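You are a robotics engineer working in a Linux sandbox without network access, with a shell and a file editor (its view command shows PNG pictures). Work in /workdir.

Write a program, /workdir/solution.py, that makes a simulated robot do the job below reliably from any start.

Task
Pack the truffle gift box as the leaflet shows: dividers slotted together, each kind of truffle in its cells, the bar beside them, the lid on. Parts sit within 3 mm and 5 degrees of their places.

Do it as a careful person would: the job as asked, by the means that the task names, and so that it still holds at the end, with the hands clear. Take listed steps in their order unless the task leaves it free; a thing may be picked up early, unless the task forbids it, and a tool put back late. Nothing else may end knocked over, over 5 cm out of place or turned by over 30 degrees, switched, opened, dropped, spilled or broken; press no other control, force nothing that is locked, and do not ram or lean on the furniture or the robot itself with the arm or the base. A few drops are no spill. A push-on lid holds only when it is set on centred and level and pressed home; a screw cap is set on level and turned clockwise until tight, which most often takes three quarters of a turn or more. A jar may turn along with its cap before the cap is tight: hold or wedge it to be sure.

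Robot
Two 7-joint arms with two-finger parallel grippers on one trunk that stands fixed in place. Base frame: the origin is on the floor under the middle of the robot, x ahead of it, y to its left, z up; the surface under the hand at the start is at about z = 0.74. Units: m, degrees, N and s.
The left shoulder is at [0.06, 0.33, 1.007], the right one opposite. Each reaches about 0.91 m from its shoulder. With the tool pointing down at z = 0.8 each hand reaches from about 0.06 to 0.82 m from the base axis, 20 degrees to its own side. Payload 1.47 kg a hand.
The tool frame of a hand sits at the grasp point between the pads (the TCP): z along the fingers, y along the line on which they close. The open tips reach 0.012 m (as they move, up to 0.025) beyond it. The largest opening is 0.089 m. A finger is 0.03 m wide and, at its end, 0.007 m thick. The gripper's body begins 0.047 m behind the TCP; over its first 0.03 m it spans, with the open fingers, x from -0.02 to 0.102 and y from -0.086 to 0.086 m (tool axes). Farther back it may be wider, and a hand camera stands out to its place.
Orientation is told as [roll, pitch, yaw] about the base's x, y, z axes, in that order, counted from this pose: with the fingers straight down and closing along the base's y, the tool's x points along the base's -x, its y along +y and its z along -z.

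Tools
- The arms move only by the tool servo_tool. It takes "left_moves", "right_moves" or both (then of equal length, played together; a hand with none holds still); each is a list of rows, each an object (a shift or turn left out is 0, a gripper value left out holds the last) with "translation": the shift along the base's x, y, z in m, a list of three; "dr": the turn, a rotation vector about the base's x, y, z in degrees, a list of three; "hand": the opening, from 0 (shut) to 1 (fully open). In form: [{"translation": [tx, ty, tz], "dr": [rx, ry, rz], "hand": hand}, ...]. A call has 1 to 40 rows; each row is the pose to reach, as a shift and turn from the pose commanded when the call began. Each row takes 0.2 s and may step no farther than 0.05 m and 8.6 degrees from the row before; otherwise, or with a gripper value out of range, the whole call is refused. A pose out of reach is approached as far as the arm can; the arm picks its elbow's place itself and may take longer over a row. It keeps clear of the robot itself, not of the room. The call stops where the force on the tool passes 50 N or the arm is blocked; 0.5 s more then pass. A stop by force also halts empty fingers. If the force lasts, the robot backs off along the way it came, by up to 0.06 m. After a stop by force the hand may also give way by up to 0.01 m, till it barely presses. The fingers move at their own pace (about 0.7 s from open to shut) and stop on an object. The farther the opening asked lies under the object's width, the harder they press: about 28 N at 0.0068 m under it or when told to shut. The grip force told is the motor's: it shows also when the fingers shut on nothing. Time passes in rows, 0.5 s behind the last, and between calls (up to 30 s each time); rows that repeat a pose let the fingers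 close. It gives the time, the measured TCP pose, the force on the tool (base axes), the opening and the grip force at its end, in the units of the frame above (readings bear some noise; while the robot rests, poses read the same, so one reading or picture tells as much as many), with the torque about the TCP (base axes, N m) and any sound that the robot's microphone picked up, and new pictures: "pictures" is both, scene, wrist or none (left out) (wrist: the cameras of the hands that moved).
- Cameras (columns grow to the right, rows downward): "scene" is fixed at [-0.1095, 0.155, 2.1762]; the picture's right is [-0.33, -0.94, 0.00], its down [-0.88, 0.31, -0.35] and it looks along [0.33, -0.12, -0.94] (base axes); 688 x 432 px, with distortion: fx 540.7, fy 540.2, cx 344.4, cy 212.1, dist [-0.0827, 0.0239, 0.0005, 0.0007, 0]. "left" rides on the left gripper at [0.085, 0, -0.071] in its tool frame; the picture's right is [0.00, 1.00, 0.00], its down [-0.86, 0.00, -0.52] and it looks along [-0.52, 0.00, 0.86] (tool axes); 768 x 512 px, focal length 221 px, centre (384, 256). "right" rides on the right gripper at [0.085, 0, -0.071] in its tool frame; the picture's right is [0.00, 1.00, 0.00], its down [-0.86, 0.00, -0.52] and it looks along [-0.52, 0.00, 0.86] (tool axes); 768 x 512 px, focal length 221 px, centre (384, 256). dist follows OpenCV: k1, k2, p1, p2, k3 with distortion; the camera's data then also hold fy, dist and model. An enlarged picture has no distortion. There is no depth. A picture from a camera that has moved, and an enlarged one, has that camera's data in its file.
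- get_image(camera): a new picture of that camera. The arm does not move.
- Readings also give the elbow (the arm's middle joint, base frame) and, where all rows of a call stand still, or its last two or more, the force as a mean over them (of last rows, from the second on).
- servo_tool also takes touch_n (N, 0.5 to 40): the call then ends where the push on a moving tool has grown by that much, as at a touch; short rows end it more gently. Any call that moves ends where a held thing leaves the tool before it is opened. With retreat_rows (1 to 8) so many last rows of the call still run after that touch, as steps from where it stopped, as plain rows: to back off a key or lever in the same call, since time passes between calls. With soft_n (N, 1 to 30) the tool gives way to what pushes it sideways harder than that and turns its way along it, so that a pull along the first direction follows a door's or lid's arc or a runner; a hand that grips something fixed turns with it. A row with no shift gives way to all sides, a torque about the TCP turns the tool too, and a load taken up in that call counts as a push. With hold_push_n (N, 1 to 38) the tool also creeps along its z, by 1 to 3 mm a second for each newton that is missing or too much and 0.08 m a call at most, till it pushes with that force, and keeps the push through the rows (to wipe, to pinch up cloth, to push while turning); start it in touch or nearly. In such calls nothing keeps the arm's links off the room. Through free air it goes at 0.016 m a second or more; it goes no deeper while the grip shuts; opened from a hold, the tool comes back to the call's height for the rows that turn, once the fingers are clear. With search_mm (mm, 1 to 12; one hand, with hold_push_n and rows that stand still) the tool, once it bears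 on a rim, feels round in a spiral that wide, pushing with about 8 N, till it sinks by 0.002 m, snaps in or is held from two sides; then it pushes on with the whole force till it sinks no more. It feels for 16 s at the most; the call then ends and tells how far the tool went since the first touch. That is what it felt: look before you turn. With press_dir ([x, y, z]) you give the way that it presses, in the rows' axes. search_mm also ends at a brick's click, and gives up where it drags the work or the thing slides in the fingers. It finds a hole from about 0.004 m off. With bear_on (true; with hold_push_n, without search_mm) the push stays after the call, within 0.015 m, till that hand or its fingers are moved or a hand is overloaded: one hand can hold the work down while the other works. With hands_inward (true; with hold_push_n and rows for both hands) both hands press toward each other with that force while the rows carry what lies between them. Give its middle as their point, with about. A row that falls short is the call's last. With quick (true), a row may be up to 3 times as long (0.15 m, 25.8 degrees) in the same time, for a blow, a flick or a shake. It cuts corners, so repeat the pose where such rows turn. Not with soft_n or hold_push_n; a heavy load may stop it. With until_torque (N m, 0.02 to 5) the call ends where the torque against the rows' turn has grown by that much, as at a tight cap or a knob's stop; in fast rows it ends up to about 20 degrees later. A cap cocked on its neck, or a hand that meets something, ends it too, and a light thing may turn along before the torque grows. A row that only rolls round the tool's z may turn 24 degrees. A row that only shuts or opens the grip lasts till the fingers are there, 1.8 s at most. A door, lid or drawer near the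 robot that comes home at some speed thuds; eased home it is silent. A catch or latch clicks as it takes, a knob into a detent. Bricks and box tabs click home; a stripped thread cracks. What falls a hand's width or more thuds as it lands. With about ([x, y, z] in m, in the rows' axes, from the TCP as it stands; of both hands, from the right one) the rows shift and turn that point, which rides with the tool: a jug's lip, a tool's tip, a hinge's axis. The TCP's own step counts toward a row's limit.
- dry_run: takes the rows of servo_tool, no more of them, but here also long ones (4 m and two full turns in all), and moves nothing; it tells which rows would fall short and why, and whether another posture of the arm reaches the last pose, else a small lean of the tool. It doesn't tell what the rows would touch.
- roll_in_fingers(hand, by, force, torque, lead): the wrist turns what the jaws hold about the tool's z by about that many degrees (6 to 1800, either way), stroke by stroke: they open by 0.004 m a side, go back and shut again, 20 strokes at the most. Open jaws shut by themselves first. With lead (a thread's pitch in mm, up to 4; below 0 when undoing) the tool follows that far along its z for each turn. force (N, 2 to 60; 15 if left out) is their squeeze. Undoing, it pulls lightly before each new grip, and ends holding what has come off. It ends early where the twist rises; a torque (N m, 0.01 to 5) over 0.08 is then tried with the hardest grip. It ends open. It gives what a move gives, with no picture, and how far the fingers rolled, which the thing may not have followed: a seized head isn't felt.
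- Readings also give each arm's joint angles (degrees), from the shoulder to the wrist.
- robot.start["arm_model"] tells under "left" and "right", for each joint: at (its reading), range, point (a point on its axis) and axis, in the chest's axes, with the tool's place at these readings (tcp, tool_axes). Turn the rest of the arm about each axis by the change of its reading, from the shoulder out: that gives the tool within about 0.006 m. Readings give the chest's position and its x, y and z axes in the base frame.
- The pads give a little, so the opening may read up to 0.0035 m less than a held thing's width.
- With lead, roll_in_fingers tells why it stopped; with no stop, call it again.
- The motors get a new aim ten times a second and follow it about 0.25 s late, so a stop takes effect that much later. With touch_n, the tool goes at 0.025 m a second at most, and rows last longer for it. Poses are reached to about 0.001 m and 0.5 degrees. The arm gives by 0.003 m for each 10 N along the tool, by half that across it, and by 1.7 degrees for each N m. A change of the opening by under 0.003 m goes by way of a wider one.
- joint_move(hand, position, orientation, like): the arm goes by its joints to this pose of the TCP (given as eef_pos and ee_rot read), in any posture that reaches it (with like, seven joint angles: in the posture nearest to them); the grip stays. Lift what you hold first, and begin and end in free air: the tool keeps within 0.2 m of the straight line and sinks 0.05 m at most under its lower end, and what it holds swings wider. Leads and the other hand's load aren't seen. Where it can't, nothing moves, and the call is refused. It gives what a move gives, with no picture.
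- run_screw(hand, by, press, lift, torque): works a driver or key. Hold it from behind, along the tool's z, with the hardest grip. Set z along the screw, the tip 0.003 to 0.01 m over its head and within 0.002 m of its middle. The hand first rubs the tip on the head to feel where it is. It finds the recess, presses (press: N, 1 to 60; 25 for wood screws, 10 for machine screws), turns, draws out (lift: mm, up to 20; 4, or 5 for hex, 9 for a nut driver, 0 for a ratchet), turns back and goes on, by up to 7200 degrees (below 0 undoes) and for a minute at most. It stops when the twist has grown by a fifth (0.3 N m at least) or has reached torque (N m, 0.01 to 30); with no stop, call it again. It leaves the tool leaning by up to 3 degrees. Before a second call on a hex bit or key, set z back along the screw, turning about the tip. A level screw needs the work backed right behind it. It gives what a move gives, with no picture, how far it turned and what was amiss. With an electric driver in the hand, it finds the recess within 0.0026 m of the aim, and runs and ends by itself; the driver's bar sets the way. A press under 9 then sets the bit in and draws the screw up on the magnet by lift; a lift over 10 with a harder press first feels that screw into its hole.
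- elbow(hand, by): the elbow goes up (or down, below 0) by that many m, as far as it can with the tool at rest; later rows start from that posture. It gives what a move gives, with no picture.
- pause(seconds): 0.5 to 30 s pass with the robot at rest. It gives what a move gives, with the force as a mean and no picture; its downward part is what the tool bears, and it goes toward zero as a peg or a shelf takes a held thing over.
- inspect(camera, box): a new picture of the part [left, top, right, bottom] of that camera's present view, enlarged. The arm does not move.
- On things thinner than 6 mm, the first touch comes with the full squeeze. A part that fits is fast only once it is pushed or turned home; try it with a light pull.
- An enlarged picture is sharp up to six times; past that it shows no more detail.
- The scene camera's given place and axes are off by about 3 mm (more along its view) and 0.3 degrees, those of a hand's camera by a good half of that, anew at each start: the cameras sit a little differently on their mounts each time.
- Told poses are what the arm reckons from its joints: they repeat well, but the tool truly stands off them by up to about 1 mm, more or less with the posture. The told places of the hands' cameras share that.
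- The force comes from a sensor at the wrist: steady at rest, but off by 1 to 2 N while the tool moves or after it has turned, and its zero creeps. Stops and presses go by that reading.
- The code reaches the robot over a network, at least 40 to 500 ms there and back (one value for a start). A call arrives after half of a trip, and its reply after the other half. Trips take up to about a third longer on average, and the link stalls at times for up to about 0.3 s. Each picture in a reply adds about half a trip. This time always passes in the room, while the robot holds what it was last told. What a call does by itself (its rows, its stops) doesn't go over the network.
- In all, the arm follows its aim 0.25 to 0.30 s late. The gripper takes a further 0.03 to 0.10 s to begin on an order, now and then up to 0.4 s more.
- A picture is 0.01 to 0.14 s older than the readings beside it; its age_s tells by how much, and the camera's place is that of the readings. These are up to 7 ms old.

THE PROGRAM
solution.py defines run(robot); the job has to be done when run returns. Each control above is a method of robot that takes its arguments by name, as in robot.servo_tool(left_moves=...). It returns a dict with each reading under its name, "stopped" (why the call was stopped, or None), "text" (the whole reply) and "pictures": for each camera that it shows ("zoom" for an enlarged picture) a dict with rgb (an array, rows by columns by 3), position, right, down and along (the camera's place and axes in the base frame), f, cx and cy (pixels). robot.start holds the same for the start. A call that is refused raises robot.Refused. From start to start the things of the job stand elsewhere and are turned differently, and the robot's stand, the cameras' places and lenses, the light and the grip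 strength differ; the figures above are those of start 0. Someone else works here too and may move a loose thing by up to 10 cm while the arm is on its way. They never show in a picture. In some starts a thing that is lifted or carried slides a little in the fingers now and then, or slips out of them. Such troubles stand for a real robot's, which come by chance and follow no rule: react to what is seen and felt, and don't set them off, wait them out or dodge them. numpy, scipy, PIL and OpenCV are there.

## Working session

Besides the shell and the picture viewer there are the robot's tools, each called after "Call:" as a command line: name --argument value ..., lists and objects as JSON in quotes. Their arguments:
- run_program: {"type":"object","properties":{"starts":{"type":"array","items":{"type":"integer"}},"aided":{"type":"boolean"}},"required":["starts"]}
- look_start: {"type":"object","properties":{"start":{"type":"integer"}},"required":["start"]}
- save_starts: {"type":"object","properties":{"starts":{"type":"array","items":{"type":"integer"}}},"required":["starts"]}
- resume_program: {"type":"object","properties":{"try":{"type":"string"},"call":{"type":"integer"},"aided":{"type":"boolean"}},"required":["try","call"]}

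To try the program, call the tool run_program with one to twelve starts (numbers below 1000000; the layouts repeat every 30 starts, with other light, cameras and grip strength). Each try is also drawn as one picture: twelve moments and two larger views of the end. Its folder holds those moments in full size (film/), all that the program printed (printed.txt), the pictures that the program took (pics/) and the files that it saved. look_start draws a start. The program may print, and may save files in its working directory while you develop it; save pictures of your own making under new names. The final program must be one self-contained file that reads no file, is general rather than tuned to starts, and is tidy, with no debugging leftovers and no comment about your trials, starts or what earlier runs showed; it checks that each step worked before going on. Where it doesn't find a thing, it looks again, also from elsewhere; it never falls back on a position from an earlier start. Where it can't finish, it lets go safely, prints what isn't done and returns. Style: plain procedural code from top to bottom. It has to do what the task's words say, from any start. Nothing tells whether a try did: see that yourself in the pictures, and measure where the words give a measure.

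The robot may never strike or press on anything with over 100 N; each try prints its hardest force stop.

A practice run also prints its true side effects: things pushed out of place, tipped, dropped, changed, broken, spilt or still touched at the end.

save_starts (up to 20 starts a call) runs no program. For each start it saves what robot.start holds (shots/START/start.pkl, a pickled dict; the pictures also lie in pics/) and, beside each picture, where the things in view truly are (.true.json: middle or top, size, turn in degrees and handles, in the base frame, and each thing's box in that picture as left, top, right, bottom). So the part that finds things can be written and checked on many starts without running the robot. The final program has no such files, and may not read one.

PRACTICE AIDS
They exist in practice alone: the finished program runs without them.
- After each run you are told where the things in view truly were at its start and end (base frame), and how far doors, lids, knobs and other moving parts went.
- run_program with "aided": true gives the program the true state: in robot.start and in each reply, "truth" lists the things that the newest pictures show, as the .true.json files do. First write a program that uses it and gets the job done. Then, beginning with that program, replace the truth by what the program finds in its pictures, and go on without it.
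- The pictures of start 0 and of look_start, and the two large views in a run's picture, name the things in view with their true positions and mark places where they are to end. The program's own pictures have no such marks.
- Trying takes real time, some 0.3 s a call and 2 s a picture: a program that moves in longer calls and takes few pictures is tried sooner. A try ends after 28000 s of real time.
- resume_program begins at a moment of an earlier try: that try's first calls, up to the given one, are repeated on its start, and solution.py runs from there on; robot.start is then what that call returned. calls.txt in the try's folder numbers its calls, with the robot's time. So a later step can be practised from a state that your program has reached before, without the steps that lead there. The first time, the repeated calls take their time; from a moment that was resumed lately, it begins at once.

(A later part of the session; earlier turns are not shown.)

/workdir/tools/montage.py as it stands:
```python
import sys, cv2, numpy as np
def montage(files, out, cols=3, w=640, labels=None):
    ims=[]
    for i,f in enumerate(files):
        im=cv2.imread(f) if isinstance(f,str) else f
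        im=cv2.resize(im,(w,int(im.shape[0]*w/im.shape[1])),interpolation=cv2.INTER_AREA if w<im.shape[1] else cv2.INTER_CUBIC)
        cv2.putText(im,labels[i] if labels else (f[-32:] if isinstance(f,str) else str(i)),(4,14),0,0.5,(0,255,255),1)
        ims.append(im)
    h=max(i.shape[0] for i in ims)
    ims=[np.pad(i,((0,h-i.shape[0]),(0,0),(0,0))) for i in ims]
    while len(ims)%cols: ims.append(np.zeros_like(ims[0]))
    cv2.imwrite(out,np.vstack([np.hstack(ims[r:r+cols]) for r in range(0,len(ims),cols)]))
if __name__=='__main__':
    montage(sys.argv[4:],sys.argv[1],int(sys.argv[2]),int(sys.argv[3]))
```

```bash
cd /workdir && grep -n "def line_up" -A 75 solution.py; grep -n "def measure_held" -A 60 solution.py
```

```text
1185:def line_up(hand, item, hover, spread):
1186-    """Carries the held thing to just over a seat in the box and measures both there; returns the seat."""
1187-    for _ in range(6):
1188-        for farther in (0, 0.06, 0.14):
1189-            watch_box(OTHER[hand], farther)
1190-            seat, grip = seat_for(hand, item.seats, inv(item.grip)), inv(item.grip)
1191-            if seat is not None and travel(hand, state.box.frame @ seat @ hover @ grip,
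1192-                                           then=[raised(state.box.frame @ seat @ grip, z) for z in (0.03, 0)]):
1193-                break
1194-        else:
1195-            raise Stuck(f'there is no way to the box with the {item.name}')
1196-        views = box_views(hand, np.vstack([extent_of(state.box), extent_of(item, 0.01)]))
1197-        if views and measure_held(hand, item, views, spread):
1198-            distance, angle = difference(item.frame, state.box.frame @ seat @ hover)
1199-            if distance < 0.005 and angle < 2:
1200-                return seat
1201-    raise Stuck(f'the {item.name} cannot be lined up with the box')
1202-
1203-
1204-def is_home(views, item, seat, spread):
1205-    """Whether these pictures show the thing on its seat."""
1206-    item.frame = state.box.frame @ seat
1207-    if not views or fit_lit(views, item, spread) < 0.4:
1208-        return False
1209-    distance, angle = difference(item.frame, state.box.frame @ seat)
1210-    return distance < 0.0025 and angle < 4
1211-
1212-
1213-def joins_box(views, item, seat, spread):
1214-    """Whether a thing that was let go in the box is home; if so, it counts as a part of the box from now on."""
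1215-    if not is_home(views, item, seat, spread):
1216-        return False
1217-    forget(item)
1218-    state.box.blocks += moved_blocks(seat, item.blocks)
1219-    return True
1220-
1221-
1222-# ---------------------------------------------------------------- cuboids: dividers and bar
1223-
1224-def thickness_of(item, side=0):
1225-    """What lies between the fingers when they come from above (side 0) or from one of the other long sides."""
1226-    return item.blocks[0][5] if side % 2 else 2 * item.blocks[0][3]
1227-
1228-
1229-def is_flat(item, side):
1230-    return thickness_of(item, side + 1) < item.depth
1231-
1232-
1233-def feel_of(item, side):
1234-    """How far the fingers go on past a grip on a flat side, unless they touch what the thing lies on."""
1235-    return 0.005 if is_flat(item, side) else 0
1236-
1237-
1238-def side_grip(item, side, along, yaw, roll=0, pitch=0):
1239-    """A grip on a long side, with the hand rolled about the thing's length and pitched along it."""
1240-    depth = 0.0008 if is_flat(item, side) else item.depth
1241-    lower_edge = thickness_of(item, side) / 2 * np.sin(np.radians(abs(roll))) * (thickness_of(item, side) > 0.01)
1242-    face = shift(z=item.blocks[0][5] / 2) @ turn('x', 90 * side) @ shift(along, 0, thickness_of(item, side + 1) / 2)
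1243-    leaning = shift(z=-depth / 2) @ turn('x', roll) @ turn('y', pitch)
1244-    return face @ leaning @ tool_at((0, 0, tip_depth(0.01) - depth / 2 - lower_edge), yaw)
1245-
1246-
1247-def top_grips(hand, item, rolls=range(-36, 37, 2), pitches=(0,)):
1248-    """The grips, with their costs, by which this hand can set the thing into the box."""
1249-    return [(60 * abs(roll) + 150 * abs(pitch) + 15000 * abs(along), side_grip(item, 0, along, yaw, roll, pitch))
1250-            for (along, yaw), pitch in itertools.product(item.holds, pitches)
1251-            if seat_for(hand, item.seats, side_grip(item, 0, along, yaw, 0, pitch)) is not None for roll in rolls]
1252-
1253-
1254-def passing_grips(hand, item, side, rolls=(0,)):
1255-    """Any grips on this side; cheaper where they leave the other hand room for a grip on the top."""
1256-    wanted = np.array([grip[0, 3] for _, grip in top_grips(OTHER[hand], item, [0])])
1257-    end = item.blocks[0][1]
1258-    return [(1500 + 60 * abs(roll) + 3000 * abs(along) + 1500 * (abs(wanted - along) < 0.048).all()
1259-             + 1500 * (abs(along) > end - 0.005), side_grip(item, side, along, yaw, roll))
1260-            for along, yaw, roll in itertools.product(np.linspace(-end - 0.002, end + 0.002, 17), (0, 180), rolls)]
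1174:def measure_held(hand, item, views, spread):
1175-    """Measures how the thing sits in the fingers, in which it may have slid; True if it shows in the views."""
1176-    for reach, slid in ((0.008, 0), (0.008, 0.008), (0.016, 0), (0.008, 0.016)):
1177-        item.frame = raised(tool(hand) @ item.grip, -slid)
1178-        if fit(views, item, spread, reach) > 0.5:
1179-            fit(views[:1], item, spread * [1, 1, 0, 0, 0, 1], reach=0.004)
1180-            take_hold(hand, item)
1181-            return True
1182-    return False
1183-
1184-
1185-def line_up(hand, item, hover, spread):
1186-    """Carries the held thing to just over a seat in the box and measures both there; returns the seat."""
1187-    for _ in range(6):
1188-        for farther in (0, 0.06, 0.14):
1189-            watch_box(OTHER[hand], farther)
1190-            seat, grip = seat_for(hand, item.seats, inv(item.grip)), inv(item.grip)
1191-            if seat is not None and travel(hand, state.box.frame @ seat @ hover @ grip,
1192-                                           then=[raised(state.box.frame @ seat @ grip, z) for z in (0.03, 0)]):
1193-                break
1194-        else:
1195-            raise Stuck(f'there is no way to the box with the {item.name}')
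1196-        views = box_views(hand, np.vstack([extent_of(state.box), extent_of(item, 0.01)]))
1197-        if views and measure_held(hand, item, views, spread):
1198-            distance, angle = difference(item.frame, state.box.frame @ seat @ hover)
1199-            if distance < 0.005 and angle < 2:
1200-                return seat
1201-    raise Stuck(f'the {item.name} cannot be lined up with the box')
1202-
1203-
1204-def is_home(views, item, seat, spread):
1205-    """Whether these pictures show the thing on its seat."""
1206-    item.frame = state.box.frame @ seat
1207-    if not views or fit_lit(views, item, spread) < 0.4:
1208-        return False
1209-    distance, angle = difference(item.frame, state.box.frame @ seat)
1210-    return distance < 0.0025 and angle < 4
1211-
1212-
1213-def joins_box(views, item, seat, spread):
1214-    """Whether a thing that was let go in the box is home; if so, it counts as a part of the box from now on."""
1215-    if not is_home(views, item, seat, spread):
1216-        return False
1217-    forget(item)
1218-    state.box.blocks += moved_blocks(seat, item.blocks)
1219-    return True
1220-
1221-
1222-# ---------------------------------------------------------------- cuboids: dividers and bar
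1223-
1224-def thickness_of(item, side=0):
1225-    """What lies between the fingers when they come from above (side 0) or from one of the other long sides."""
1226-    return item.blocks[0][5] if side % 2 else 2 * item.blocks[0][3]
1227-
1228-
1229-def is_flat(item, side):
1230-    return thickness_of(item, side + 1) < item.depth
1231-
1232-
1233-def feel_of(item, side):
1234-    """How far the fingers go on past a grip on a flat side, unless they touch what the thing lies on."""
```

View /workdir/view/a.png

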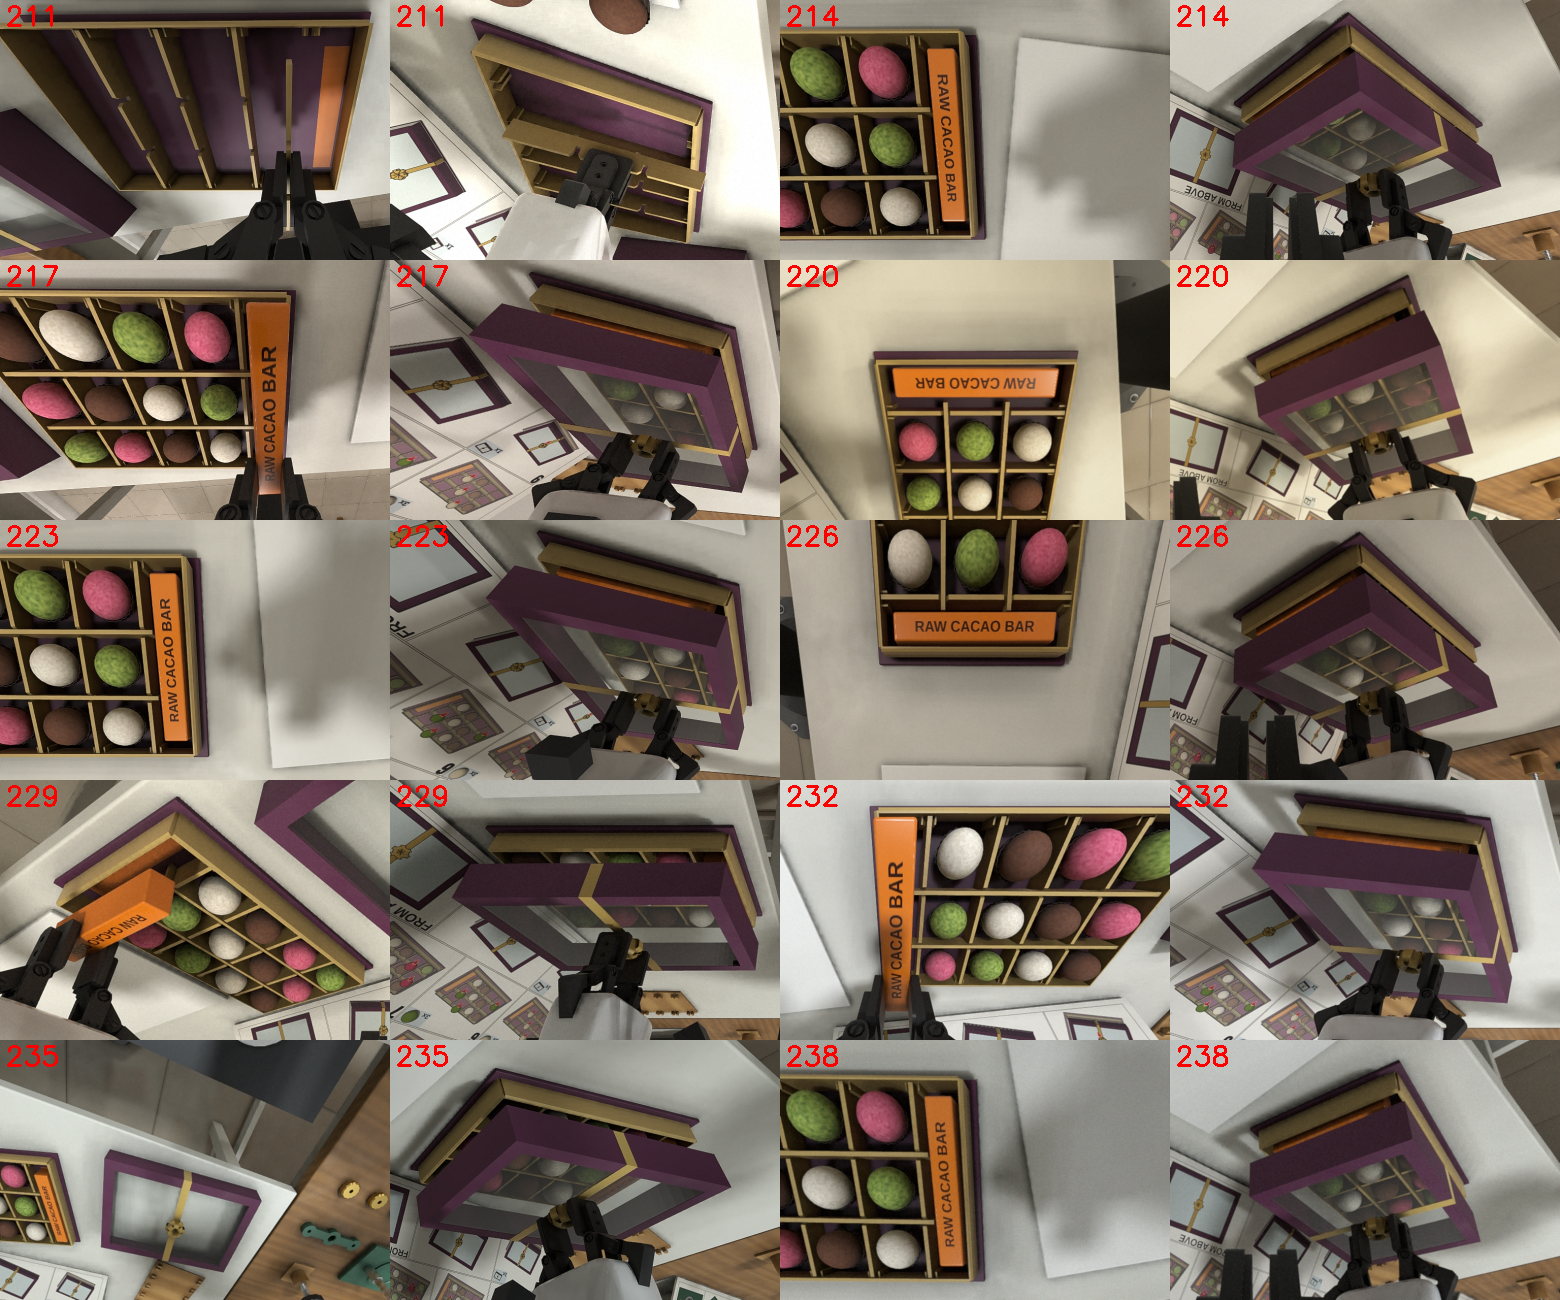

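```bash
cd /workdir && cat build.sh; ls drv tools parts; tail -40 runs/056_start211/calls.txt | cut -c1-170; cat runs/056_start211/printed.txt | tail -20; ls runs/056_start211
```

```text
#!/bin/bash
# usage: build.sh [driver ...]
cd /workdir; cat parts/*.py > solution.py
for d in "$@"; do cat drv/$d.py >> solution.py; done
python3 -m py_compile solution.py && wc -l solution.py
drv:
dev.py
drop.py
e1.py
e10.py
e11.py
e12.py
e14.py
e15.py
e16.py
e17.py
e18.py
e19.py
e2.py
e20.py
e3.py
e4.py
e5.py
e6.py
e7.py
e8.py
e9.py
resid.py

parts:
10_base.py
15_parts.py
20_motion.py
25_routes.py
30_vision.py
32_edges.py
34_truffles.py
36_fallen.py
40_looking.py
45_handling.py
47_mending.py
50_job.py
52_dividers.py
54_truffles.py
56_bar_lid.py
60_run.py

tools:
ba_box.py
ba_gen.py
barbias.py
base.py
brief.sh
dev.py
endcheck.py
ends.py
fallen.py
fit0.py
grip_geo.py
inserts.py
leaf.py
leaf30.py
leafdraw.py
lying.py
montage.py
moves.py
offsets.py
pic.py
picks.py
picks2.py
rolls.py
see.py
shares.py
spots.py
sub.py
t_ball.py
t_cell.py
t_coco.py
t_find.py
t_fit.py
t_gap.py
t_hue.py
t_incell.py
t_pairs.py
t_prior.py
t_reach.py
t_route.py
t_search.py
t_shade.py
t_spots.py
t_truf.py
t_truf2.py
t_wall.py
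t_wall2.py
t_wood.py
tints.py
tints2.py
166 255.8 s dry_run
167 259.3 s servo_tool
168 260.5 s servo_tool
169 262.4 s servo_tool
170 263.6 s servo_tool
171 265.5 s servo_tool
172 265.8 s dry_run
173 271.2 s servo_tool
174 271.4 s inspect
175 271.5 s dry_run
176 272.8 s servo_tool
177 272.9 s inspect
178 273.1 s inspect
179 274.5 s dry_run
180 275.7 s servo_tool
181 275.8 s inspect
182 276.0 s inspect
183 277.4 s dry_run
184 278.5 s servo_tool
185 278.6 s inspect
186 278.8 s inspect
187 280.2 s dry_run
188 281.3 s servo_tool
189 281.4 s inspect
190 281.6 s inspect
191 283.0 s dry_run
192 284.0 s servo_tool
193 284.1 s inspect
194 284.3 s inspect
195 285.7 s dry_run
196 286.8 s servo_tool
197 286.9 s inspect
198 287.1 s inspect
199 289.8 s servo_tool
200 291.1 s servo_tool
201 292.5 s servo_tool
202 292.7 s dry_run
203 296.7 s servo_tool
204 296.9 s dry_run
205 302.4 s servo_tool
The divider slipped out of the fingers.
Stopped: the divider cannot be lined up with the box. Not done: the short dividers, the long dividers, the truffles, the bar, the lid
calls.txt
film
film.png
pics
printed.txt
solution.py
```

```bash
cd /workdir && cat drv/dev.py | head -120; ls runs/056_start211/pics | tail -44 | tr '\n' ' '; grep -n "^def box_views" -A 32 solution.py; grep -n "^def fit(" -A 50 solution.py
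```

```text
from copy import deepcopy
import pickle, time, traceback, sys
np.set_printoptions(suppress=True, linewidth=160, precision=4)
LOG = []
NOTES = open('notes.txt', 'w', buffering=1)
def note(*a):
    print('%4d %6.1f' % (state.robot.n, state.reply['time']), *a, file=NOTES)
def alarm(*a):
    note('!!', *a)
def mm(f):
    return 'None' if f is None else '(%.1f %.1f %.1f | %.1f %.1f %.1f)' % (*(f[:3, 3] * 1000), *Rotation.from_matrix(f[:3, :3]).as_rotvec(degrees=True))
def plain(ns): return {k: deepcopy(v) for k, v in vars(ns).items() if k not in ('marks', 'shares', 'rgb', 'hands')}
_take_view = take_view
def take_view(hand, window):
    v = _take_view(hand, window)
    v.index = len(LOG)
    LOG.append(dict(view=plain(v), rgb=cv2.imencode('.jpg', v.rgb.astype(np.uint8), [1, 95])[1], hands=[plain(h) for h in v.hands], things=[plain(t) for t in state.things], white=deepcopy(getattr(state, 'white', None)), time=state.reply['time'], call=state.robot.n, truth=state.robot.last.get('truth')))
    return v
_fit = fit
def fit(views, item, *a, **k):
    f0 = item.frame
    q = _fit(views, item, *a, **k)
    note('  fit', item.name, [v.index for v in views], '%.2f' % q, mm(inv(f0) @ item.frame))
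    for v in views:
        LOG[v.index].setdefault('fits', []).append((plain(item), v.camera.copy(), [plain(t) for t in state.things if t is not item]))
    return q
_search = search
def search(views, *a, **k):
    q, f = _search(views, *a, **k)
    note('  search', [v.index for v in views], '%.2f' % q, mm(f))
    return q, f
_fit_truffle = fit_truffle
def fit_truffle(views, guess, *a, **k):
    q, f, kind = _fit_truffle(views, guess, *a, **k)
    note('  truffle', [v.index for v in views], KINDS[kind], '%.2f' % q, np.round(f[:3, 3] * 1000, 1), np.round((f[:3, 3] - guess) * 1000, 1), 'tilt %.0f' % tilt_of(f[:3, 2]))
    for v in views: LOG[v.index].setdefault('truffles', []).append(f)
    return q, f, kind
_servo = servo
def servo(hand, poses, *a, **k):
    ok = _servo(hand, poses, *a, **k)
    if not ok and not state.reply['stopped']: alarm('  SHORT', hand, mm(inv(poses[-1]) @ tool(hand)), [l for l in state.reply['text'].split(chr(10)) if not l.startswith(('left_', 'right_', 'time', 'chest'))][:2])
    return ok
class Counter:
    def __init__(self, robot, n=0): self.__dict__.update(r=robot, n=n, last={})
    def __getattr__(self, name):
        a = getattr(self.r, name)
        if not callable(a) or name == 'Refused': return a
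        def call(*x, **k):
            self.n += 1; out = a(*x, **k); self.last = out
            if name == 'dry_run' and 'every row is in reach' not in out['text']: note('  dry:', out['text'][:170])
            if name == 'servo_tool' and out['stopped']:
                (note if 'as was asked' in out['stopped'] else alarm)('  STOP', out['stopped'][:60])
            if name == 'servo_tool':
                for key in out:
                    if 'sound' in key and out[key]: note('  sound', out[key])
            return out
        return call
def describe(x):
    if isinstance(x, np.ndarray) and x.shape == (4, 4): return mm(x)
    if isinstance(x, SimpleNamespace): return getattr(x, 'name', 'view')
    if isinstance(x, tuple): return '(' + ','.join(describe(y) for y in x) + ')'
    if isinstance(x, float): return '%.4f' % x
    return str(x)[:20] if not isinstance(x, list) else '[%d]' % len(x)
def traced(name, save=False, loud=False):
    if name not in globals(): return
    inner = globals()[name]
    def outer(*a, **k):
        (alarm if loud else note)('>', name, *[describe(x) for x in a], *(['j', np.round(reading(a[0], 'joint angles')).astype(int).tolist()] if save and a and a[0] in HANDS else []))
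        if save: save_state()
        return inner(*a, **k)
    globals()[name] = outer
def resulted(name):
    if name not in globals(): return
    inner = globals()[name]
    def outer(*a, **k):
        out = inner(*a, **k)
        note('   ', name, '->', describe(out), *(['F', reading(a[0], 'wrist_force'), 'w', width(a[0]), reading(a[0], 'grip_force')] if name in ('lower', 'set_fingers') else [np.round(reading(a[0], 'joint angles'))] if name == 'take_posture' else []))
        return out
    globals()[name] = outer
def save_state():
    keep = {k: v for k, v in vars(state).items() if k not in ('robot', 'lens', 'reply')}
    keep['lens'] = {h: SimpleNamespace(**{**vars(v), 'rgb': np.zeros((512, 768, 0))}) for h, v in state.lens.items()}
    keep['reply'] = {k: v for k, v in state.reply.items() if k != 'pictures'}
    pickle.dump(keep, open('state_%d.pkl' % state.robot.n, 'wb'))
def resume(robot, run, call):
    import glob
    vars(state).update(pickle.load(open(sorted(glob.glob(f'/workdir/runs/{run}*/state_{call}.pkl'), key=len)[0], 'rb')))
    state.robot = Counter(robot, call)
for _n in ('put_in', 'fill_cell', 'pack_bar', 'close_lid', 'calibrate', 'withdraw', 'pack_truffles', 'fit_dividers'): traced(_n, save=True)
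for _n in ('stand_up', 'seek_missing', 'look_again', 'find_fallen', 'hand_over'): traced(_n, loud=True, save=_n == 'find_fallen')
for _n in ('locate', 'set_in_cell', 'insert_divider', 'survey', 'centre_in_cell', 'pick_cuboid', 'measure_wall'): traced(_n)
for _n in ('take_posture', 'lower', 'set_fingers', 'is_home', 'approach', 'grasp', 'hand_over', 'find_things'): resulted(_n)
_look_into = look_into
def look_into(hand, cell):
    t = _look_into(hand, cell)
    note('    look_into', hand, cell, *([KINDS[t.kind], np.round(1000 * apply(inv(state.box.frame @ cell_frame(*cell)), t.frame[:3, 3]), 1), 'tilt %.0f' % tilt_of(t.frame[:3, 2])] if t else [None]))
    return t
_fit_colour = fit_colour
def fit_colour(views, item):
    q = _fit_colour(views, item)
    note('  colour', item.name, [v.index for v in views], '%.2f' % q, mm(item.frame))
    for v in views: LOG[v.index].setdefault('fits', []).append((plain(item), v.camera.copy(), [plain(t) for t in state.things if t is not item]))
    return q
_turn_right_way = turn_right_way
def turn_right_way(views, item):
    note('  right way', _turn_right_way(views, item), mm(item.frame))
    c = apply(item.frame, corners_of(item.blocks)).mean(0)
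    ts = [t for t in state.robot.last.get('truth') or [] if item.name in t['name']]
    if ts:
        t = min(ts, key=lambda t: norm(t['centre'] - c))
        note('    true', np.round(1000 * (c - t['centre']), 1), 'yaw', t['yaw'], 'tilt', t.get('tilt'), '| mine yaw %.0f tilt %.0f' % (heading(item.frame[:3, 0]), tilt_of(item.frame[:3, 2])))
_init = Dropped.__init__
def _dropped(self, item): alarm('DROPPED', item.name, mm(item.frame)); _init(self, item)
Dropped.__init__ = _dropped
Dropped.__str__ = lambda self: 'dropped'
def guarded(job):
    try:
        job()
163_zoom.json 163_zoom.png 166_zoom.json 166_zoom.png 170_zoom.json 170_zoom.png 175_zoom.json 175_zoom.png 178_zoom.json 178_zoom.png 181_zoom.json 181_zoom.png 187_zoom.json 187_zoom.png 190_zoom.json 190_zoom.png 194_zoom.json 194_zoom.png 204_zoom.json 204_zoom.png 207_zoom.json 207_zoom.png 208_zoom.json 208_zoom.png 211_zoom.json 211_zoom.png 212_zoom.json 212_zoom.png 215_zoom.json 215_zoom.png 216_zoom.json 216_zoom.png 219_zoom.json 219_zoom.png 220_zoom.json 220_zoom.png 223_zoom.json 223_zoom.png 224_zoom.json 224_zoom.png 228_zoom.json 228_zoom.png 229_zoom.json 229_zoom.png 1151:def box_views(hand, points):
1152-    """Pictures from the working and the watching hand, with the box measured in them; None if it has moved."""
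1153-    hands = [hand] + [state.watching] * (state.watching == OTHER[hand])
1154-    views, before = [snap(h, points) for h in hands], state.box.frame
1155-    if fit(views, state.box) > 0.5:
1156-        return views
1157-    state.box.frame = before
1158-    look_again(state.box, hand)
1159-    return None
1160-
1161-
1162-def view_from_above(hand, points, height):
1163-    """A picture from straight above these points of the box, with the box measured in it."""
1164-    for _ in range(3):
1165-        before = state.box.frame
1166-        view = look_from(hand, apply(before, points), height * UP)
1167-        if fit([view], state.box, reach=0.004) > 0.45:
1168-            return view
1169-        state.box.frame = before
1170-        locate(state.box, hand)
1171-    raise Stuck('the box cannot be measured')
1172-
1173-
1174-def measure_held(hand, item, views, spread):
1175-    """Measures how the thing sits in the fingers, in which it may have slid; True if it shows in the views."""
1176-    for reach, slid in ((0.008, 0), (0.008, 0.008), (0.016, 0), (0.008, 0.016)):
1177-        item.frame = raised(tool(hand) @ item.grip, -slid)
1178-        if fit(views, item, spread, reach) > 0.5:
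1179-            fit(views[:1], item, spread * [1, 1, 0, 0, 0, 1], reach=0.004)
1180-            take_hold(hand, item)
1181-            return True
1182-    return False
1183-
710:def fit(views, item, spread=ON_TABLE, reach=0.008, mount_spread=0 * SPREAD):
711-    """Moves the thing, and a little the cameras, until its edges lie on those in the pictures.
712-
713-    The first camera stays as told, so the pose is exact for the arm as it stood then.
714-    Returns the share of the edges that agree.
715-    """
716-    if spread is ON_TABLE:
717-        item.frame = shift(*item.frame[:2, 3], TABLE) @ turn('z', heading(item.frame[:3, 0]))
718-    others = [other for other in state.things if other is not item]
719-    spreads = np.concatenate([spread, mount_spread, 0 * WOBBLE] + [WOBBLE] * (len(views) - 1)) + 1e-8
720-    if mount_spread.any():
721-        spreads[12:18] = WOBBLE
722-    total = np.zeros(len(spreads))
723-    while True:
724-        edges = [find_edges(view, item, others, reach) for view in views]
725-        for _ in range(5):
726-            normal, pull, agreeing = np.diag(spreads ** -2.0), total / spreads ** 2, 0
727-            for i, (view, (points, planes, _)) in enumerate(zip(views, edges)):
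728-                relative = inv(view.camera) @ item.frame
729-                seen, facing = apply(relative, points), planes @ relative[:3, :3]
730-                error = (seen * planes).sum(1)
731-                slope = np.zeros((len(points), len(spreads)))
732-                slope[:, :6] = np.hstack([facing, np.cross(points, facing)])
733-                slope[:, 6:12] = slope[:, 12 + 6 * i:18 + 6 * i] = -np.hstack([planes, np.cross(seen, planes)])
734-                noise = np.hypot(0.0002, 0.7 * seen[:, 2] / view.f)
735-                trust = 1 / (1 + (error / np.maximum(reach / 3, 0.6 * noise)) ** 2)
736-                weight = trust / noise ** 2 / (1 + len(points) / 60)
737-                normal, pull = normal + slope.T @ (weight[:, None] * slope), pull + slope.T @ (weight * error)
738-                agreeing += (abs(error) < 0.0003 + noise).sum()
739-            step = -np.linalg.solve(normal, pull)
740-            total += step
741-            item.frame = item.frame @ twist(step[:6])
742-            for i, view in enumerate(views):
743-                view.camera = view.camera @ twist(step[6:12] + step[12 + 6 * i:18 + 6 * i])
744-        reach /= 2
745-        if reach < 0.0004:
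746-            state.mount[views[0].hand] = state.mount[views[0].hand] @ twist(total[6:12])
747-            return agreeing / max(20, sum(due for _, _, due in edges))
748-
749-
750-# ---------------------------------------------------------------- truffles in pictures
751-
752-def truffle_skin():
753-    """Points on a truffle, their normals scaled by the area they stand for, and whether they are paper."""
754-    count = 320
755-    angle = np.arange(count) * np.pi * (3 - 5 ** 0.5)
756-    level = (np.arange(count) + 0.5) / count
757-    outward = np.column_stack([np.cos(angle), np.sin(angle), 0 * angle])
758-    height = CUP_RIM[1] + level * (BALL - CUP_RIM[1])
759-    ball = outward * np.sqrt(BALL ** 2 - height ** 2)[:, None] + height[:, None] * UP
760-    radius, height = (np.array(CUP_FOOT) + level[:, None] * np.subtract(CUP_RIM, CUP_FOOT)).T
```

```bash
cd /workdir && cat parts/52_dividers.py; grep -n "^def take_hold" -A 14 solution.py; grep -n "^def watch_box" -A 32 solution.py; cat tools/montage.py
```

```text
# ---------------------------------------------------------------- dividers

# Where a divider is tried in turn, along and across its seat.
NUDGES = 0.001 * np.array([(0, 0), (0, 0), (0.8, 0), (-0.8, 0), (0, 1.2), (0, -1.2), (1.6, 0), (-1.6, 0),
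                           (0.8, 1.2), (-0.8, -1.2), (0.8, -1.2), (-0.8, 1.2), (0, 2.4), (0, -2.4)])


def make_divider(index):
    """A short divider fits either way round; a long one is held between two crossings, with its near end in view."""
    if index < 4:
        blocks, holds = SHORT, [(0, 0), (0, 180)]
        seats = [shift(SHORT_PLACES[index], 0, FLOOR) @ turn('z', yaw) for yaw in (90, -90)]
        notches = [(x, 0, DIVIDER_HEIGHT - z) for x in LONG_PLACES for z in (0.001, 0.003, 0.005)]
    else:
        blocks, holds = LONG, [(-0.0265, 0), (0.0195, 180)]
        seats = [shift(LONG_MIDDLE, LONG_PLACES[index - 4], FLOOR)]
        notches = [(x - LONG_MIDDLE, 0, z) for x in SHORT_PLACES for z in (0.002, 0.004, 0.006)]
    return thing('divider', state.rack.frame @ rack_slot(index), blocks,
                 index=index, colour=GOLD, depth=0.01, holds=holds, seats=seats, signs=np.array(notches))


def pick_divider(hand, divider):
    """Draws a divider out of the rack; returns the hand, or None."""
    rack, slot, rest = state.rack, rack_slot(divider.index), range(divider.index + 1, 6)
    outline = outline_of(hand, thickness_of(divider) + FINGER_ROOM)
    beside = [thing('rack', inv(slot), RACK + racked(rest))]
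    grips = [(cost, slot @ grip) for cost, grip in top_grips(hand, divider) if clearance(grip, outline, beside, -1) > 0]
    rack.blocks, rack.marks = RACK + racked([divider.index, *rest]), rack_marks([divider.index, *rest])
    held = pick(hand, rack, grips, thickness_of(divider))
    rack.blocks, rack.marks, divider.frame = RACK + racked(rest), rack_marks(rest), rack.frame @ slot
    if not held:
        return None
    state.things.append(divider)
    hold_square(hand, divider)
    move(hand, backed(state.aim[hand], 0.03), step=0.006)
    return hand


def insert_divider(hand, divider):
    """Feels the divider into its guides and presses it down; True if it is seen to be home."""
    for tries, nudge in enumerate(NUDGES):
        for height in (0.06, 0.036) if tries else (0.036,):
            hover = shift(-0.016 * np.sign(divider.grip[0, 0]), 0.014, height)
            seat = line_up(hand, divider, hover, SPREAD * [3, 0.4, 2, 0.7, 3, 0.4])
        goal = state.box.frame @ seat @ shift(*nudge) @ inv(divider.grip)
        play(hand, path(hand, state.aim[hand], raised(goal, 0.03), 0.006) + [raised(goal, 0.026)] * 2)
        if lower(hand, goal, 3) < 0.0203 and lower(hand, raised(goal, -0.004), 8) < 0.006:
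            let_go(hand, thickness_of(divider) + FINGER_ROOM)
            move(hand, raised(goal, 0.04))
            return joins_box(box_views(hand, extent_of(state.box)), divider, seat, SPREAD * [0.3, 1, 2, 2, 3, 1])
        move(hand, raised(goal, 0.036), step=0.006)
    raise Stuck('a divider does not go in')


def fit_dividers(indices):
    for index in indices:
        if state.watching != 'right':
            park('right')
            locate(state.rack, 'left')
            watch_box('right')
        put_in('left', make_divider(index), pick_divider, pick_cuboid, insert_divider)
1063:def take_hold(hand, item):
1064-    item.grip, item.taken_at = inv(tool(hand)) @ item.frame, item.frame[:3, 3].copy()
1065-    state.held[hand] = item
1066-
1067-
1068-def let_go(hand, opening):
1069-    state.held[hand] = None
1070-    set_fingers(hand, opening)
1071-
1072-
1073-def approach(hand, base, grips, opening, height=0.035, floor=TABLE):
1074-    """Brings the hand over the best of these (cost, tool pose on a thing) that is free; returns it, or None."""
1075-    outline, things, options = outline_of(hand, opening), obstacles(hand, but=[base]), []
1076-    ranked = [(cost + effort(hand, state.aim[hand], base.frame @ grip), grip) for cost, grip in grips
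1077-              if all(within_reach(hand, backed(base.frame @ grip, back)) for back in (0, height))]
1141:def watch_box(hand, farther=0):
1142-    """Sets the idle hand's camera where it sees the box from the side, out of the working hand's way."""
1143-    if state.watching != hand or farther:
1144-        offset = np.array([-0.16, (0.25 + farther) * np.sign(SHOULDER[hand][1]), 0.19])
1145-        points = apply(state.box.frame, corners_of([block(123, 81, (0, 60), HIDDEN)]))
1146-        room = thing('room', shift(*state.box.frame[:3, 3]), [block(185, 185 + 1000 * farther, (0, 400), HIDDEN)])
1147-        look_from(hand, points, offset, 0.004, [room])
1148-        state.watching = hand
1149-
1150-
1151-def box_views(hand, points):
1152-    """Pictures from the working and the watching hand, with the box measured in them; None if it has moved."""
1153-    hands = [hand] + [state.watching] * (state.watching == OTHER[hand])
1154-    views, before = [snap(h, points) for h in hands], state.box.frame
1155-    if fit(views, state.box) > 0.5:
1156-        return views
1157-    state.box.frame = before
1158-    look_again(state.box, hand)
1159-    return None
1160-
1161-
1162-def view_from_above(hand, points, height):
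1163-    """A picture from straight above these points of the box, with the box measured in it."""
1164-    for _ in range(3):
1165-        before = state.box.frame
1166-        view = look_from(hand, apply(before, points), height * UP)
1167-        if fit([view], state.box, reach=0.004) > 0.45:
1168-            return view
1169-        state.box.frame = before
1170-        locate(state.box, hand)
1171-    raise Stuck('the box cannot be measured')
1172-
1173-
import sys, cv2, numpy as np
def montage(files, out, cols=3, w=640, labels=None):
    ims=[]
    for i,f in enumerate(files):
        im=cv2.imread(f) if isinstance(f,str) else f
        im=cv2.resize(im,(w,int(im.shape[0]*w/im.shape[1])),interpolation=cv2.INTER_AREA if w<im.shape[1] else cv2.INTER_CUBIC)
        cv2.putText(im,labels[i] if labels else (f[-32:] if isinstance(f,str) else str(i)),(4,14),0,0.5,(0,255,255),1)
        ims.append(im)
    h=max(i.shape[0] for i in ims)
    ims=[np.pad(i,((0,h-i.shape[0]),(0,0),(0,0))) for i in ims]
    while len(ims)%cols: ims.append(np.zeros_like(ims[0]))
    cv2.imwrite(out,np.vstack([np.hstack(ims[r:r+cols]) for r in range(0,len(ims),cols)]))
if __name__=='__main__':
    montage(sys.argv[4:],sys.argv[1],int(sys.argv[2]),int(sys.argv[3]))
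```

```bash
cd /workdir && python3 tools/montage.py view/a.png 2 780 runs/056_start211/pics/{207,208,223,224}_zoom.png; sed -n 120,160p drv/dev.py; grep -n "^def pick_cuboid" -A 45 solution.py; grep -n "^def hold_square" -A 22 solution.py; grep -n "^def find_edges" -A 60 solution.py
```

```text
        job()
    except Exception:
        traceback.print_exc(file=NOTES); print(traceback.format_exc()[-120:])
    finally:
        pickle.dump(LOG, open('log.pkl', 'wb'))
_run = run
def run(robot):
    guarded(lambda: _run(Counter(robot)))
1350:def pick_cuboid(hand, item):
1351-    """Picks up a cuboid however it lies, and passes it on till it is held by its top; returns that hand, or None."""
1352-    upper = sorted(range(4), key=lambda side: (item.frame @ side_grip(item, side, 0, 0))[2, 2])[:2]
1353-    for shallower, room, side in itertools.product((0, 0.002, 0.004), (FINGER_ROOM, 0.005), upper):
1354-        final = [(cost, backed(grip, shallower)) for cost, grip in top_grips(hand, item) if side == 0]
1355-        others = [(cost, backed(grip, shallower)) for cost, grip in passing_grips(hand, item, side, range(-42, 43, 6))]
1356-        grip = approach(hand, item, final + others, thickness_of(item, side) + room)
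1357-        if grip is not None:
1358-            break
1359-    if grip is None or not grasp(hand, item.frame @ grip, thickness_of(item, side), feel_of(item, side)):
1360-        return None
1361-    hold_square(hand, item)
1362-    move(hand, raised(state.aim[hand], 0.035), step=0.008)
1363-    if any(grip is other for _, other in final):
1364-        return hand
1365-    for _ in range(4):
1366-        if hand_over(hand, item, 0, top_grips(OTHER[hand], item, [0])):
1367-            return OTHER[hand]
1368-        if not any(hand_over(hand, item, side, passing_grips(OTHER[hand], item, side)) for side in range(4)):
1369-            break
1370-        hand = OTHER[hand]
1371-    raise Stuck(f'a fallen {item.name} cannot be turned upright')
1372-
1373-
1374-def put_in(hand, item, pick_up, pick_again, insert):
1375-    """Picks a part up and sets it in, anew from wherever it falls or sits wrong; True if it went in at once."""
1376-    for attempt in range(8):
1377-        try:
1378-            if attempt:
1379-                hand = find_fallen(hand, item)
1380-                if item is state.bar and over_box(item.frame[:3, 3]) and bar_is_home(hand, item):
1381-                    return False
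1382-            holder = pick_again(hand, item) if attempt else pick_up(hand, item)
1383-            if holder and insert(holder, item):
1384-                return attempt == 0
1385-        except Dropped:
1386-            print(f'The {item.name} slipped out of the fingers.')
1387-    raise Stuck(f'the {item.name} cannot be brought to its place')
1388-
1389-
1390-# ---------------------------------------------------------------- getting ready
1391-
1392-# The wrist's angle, and the camera's place from the box.
1393-CALIBRATION_VIEWS = ((300, [-0.03, -0.05, 0.27]), (210, [-0.02, 0.05, 0.3]), (120, [-0.06, -0.03, 0.24]),
1394-                     (45, [0.02, 0.0, 0.3]), (90, [-0.06, 0.06, 0.21]))
1395-
1263:def hold_square(hand, item):
1264-    """Takes hold of a cuboid, which the pads have centred and turned square, unless it is a card caught askew."""
1265-    grip = inv(tool(hand)) @ item.frame
1266-    normal = max((sign * grip[:3, k] for k in (1, 2) for sign in (-1, 1)), key=lambda axis: axis[1])
1267-    askew = np.arccos(min(1, normal[1]))
1268-    caught = is_flat(item, 1) and width(hand) > 0.01 and askew > np.radians(10)
1269-    squaring = Rotation.from_rotvec(unit(np.cross(normal, [0, 1, 0])) * askew * (not caught)).as_matrix()
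1270-    grip = shift(z=0.02) @ pose(squaring) @ shift(z=-0.02) @ grip
1271-    item.frame = tool(hand) @ shift(y=-apply(grip, corners_of(item.blocks))[:, 1].mean()) @ grip
1272-    take_hold(hand, item)
1273-
1274-
1275-def meetings(giver, item, grips, opening):
1276-    """Poses in the air where the other hand can take the held thing by one of these grips, best first."""
1277-    taker, held, options = OTHER[giver], inv(item.grip), []
1278-    outlines = {giver: outline_of(giver), taker: outline_of(taker, opening)}
1279-    fingers = [thing('fingers', held, gripper_blocks(width(giver) + FINGER_ROOM))]
1280-    things = [other for other in state.things if other is not item]
1281-    for cost, grip in grips:
1282-        if abs(held[:3, 2] @ grip[:3, 2]) > 0.5 or clearance(grip, outlines[taker], fingers, -1) < 0.008:
1283-            continue
1284-        holds = {giver: held, taker: grip}
1285-        leftward, up = unit(holds['right'][:3, 2] - holds['left'][:3, 2]), -unit(held[:3, 2] + grip[:3, 2])
686:def find_edges(view, item, others, reach):
687-    """Edge points of the thing, the planes through the camera in which they are seen, and how many were due."""
688-    points, pixels, across, along, depth, contrast = visible_edges(view, item, others, reach)
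689-    if not len(points):
690-        return points, points, 0
691-    steps = np.arange(-22, 23) / 2
692-    line = pixels[:, None] + steps[:, None] * across[:, None]
693-    profile = np.mean([sample(view.rgb, line + k * along[:, None]) for k in range(-2, 3)], 0)
694-    window = [profile[:, 6 + k:len(steps) - 6 + k] for k in range(-6, 7)]
695-    before, after = np.mean(window[:3], 0), np.mean(window[-3:], 0)
696-    found = (tints(after) - tints(before))[..., :2]
697-    mismatch = norm(found - contrast[:, None], axis=2) / norm(contrast, axis=1)[:, None]
698-    change = unit(after - before)
699-    strength = ((window[8] - window[4]) * change).sum(2) * np.clip(1.5 * (0.85 - mismatch), 0, 1)
700-    metres = steps[6:-6] * (norm(across, axis=1) * depth / view.f)[:, None]
701-    best = np.arange(len(points)), (strength * np.exp(-0.5 * (metres / reach) ** 2)).argmax(1)
702-    rise = np.array([((w - before) * change).sum(2)[best] for w in window[2:11]])
703-    fine = 2 - 0.5 * (rise[1:] + rise[:-1]).sum(0) / 2 / (norm(after - before, axis=2)[best] + 1e-6)
704-    good = (strength[best] > 3) & (abs(fine) < 1)
705-    seen = pixels + (steps[6:-6][best[1]] + fine)[:, None] * across
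706-    planes = unit(np.cross(rays(view, seen), rays(view, seen + along))) @ view.camera[:3, :3]
707-    return points[good], planes[good], len(points)
708-
709-
710-def fit(views, item, spread=ON_TABLE, reach=0.008, mount_spread=0 * SPREAD):
711-    """Moves the thing, and a little the cameras, until its edges lie on those in the pictures.
712-
713-    The first camera stays as told, so the pose is exact for the arm as it stood then.
714-    Returns the share of the edges that agree.
715-    """
716-    if spread is ON_TABLE:
717-        item.frame = shift(*item.frame[:2, 3], TABLE) @ turn('z', heading(item.frame[:3, 0]))
718-    others = [other for other in state.things if other is not item]
719-    spreads = np.concatenate([spread, mount_spread, 0 * WOBBLE] + [WOBBLE] * (len(views) - 1)) + 1e-8
720-    if mount_spread.any():
721-        spreads[12:18] = WOBBLE
722-    total = np.zeros(len(spreads))
723-    while True:
724-        edges = [find_edges(view, item, others, reach) for view in views]
725-        for _ in range(5):
726-            normal, pull, agreeing = np.diag(spreads ** -2.0), total / spreads ** 2, 0
727-            for i, (view, (points, planes, _)) in enumerate(zip(views, edges)):
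728-                relative = inv(view.camera) @ item.frame
729-                seen, facing = apply(relative, points), planes @ relative[:3, :3]
730-                error = (seen * planes).sum(1)
731-                slope = np.zeros((len(points), len(spreads)))
732-                slope[:, :6] = np.hstack([facing, np.cross(points, facing)])
733-                slope[:, 6:12] = slope[:, 12 + 6 * i:18 + 6 * i] = -np.hstack([planes, np.cross(seen, planes)])
734-                noise = np.hypot(0.0002, 0.7 * seen[:, 2] / view.f)
735-                trust = 1 / (1 + (error / np.maximum(reach / 3, 0.6 * noise)) ** 2)
736-                weight = trust / noise ** 2 / (1 + len(points) / 60)
737-                normal, pull = normal + slope.T @ (weight[:, None] * slope), pull + slope.T @ (weight * error)
738-                agreeing += (abs(error) < 0.0003 + noise).sum()
739-            step = -np.linalg.solve(normal, pull)
740-            total += step
741-            item.frame = item.frame @ twist(step[:6])
742-            for i, view in enumerate(views):
743-                view.camera = view.camera @ twist(step[6:12] + step[12 + 6 * i:18 + 6 * i])
744-        reach /= 2
745-        if reach < 0.0004:
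746-            state.mount[views[0].hand] = state.mount[views[0].hand] @ twist(total[6:12])
```

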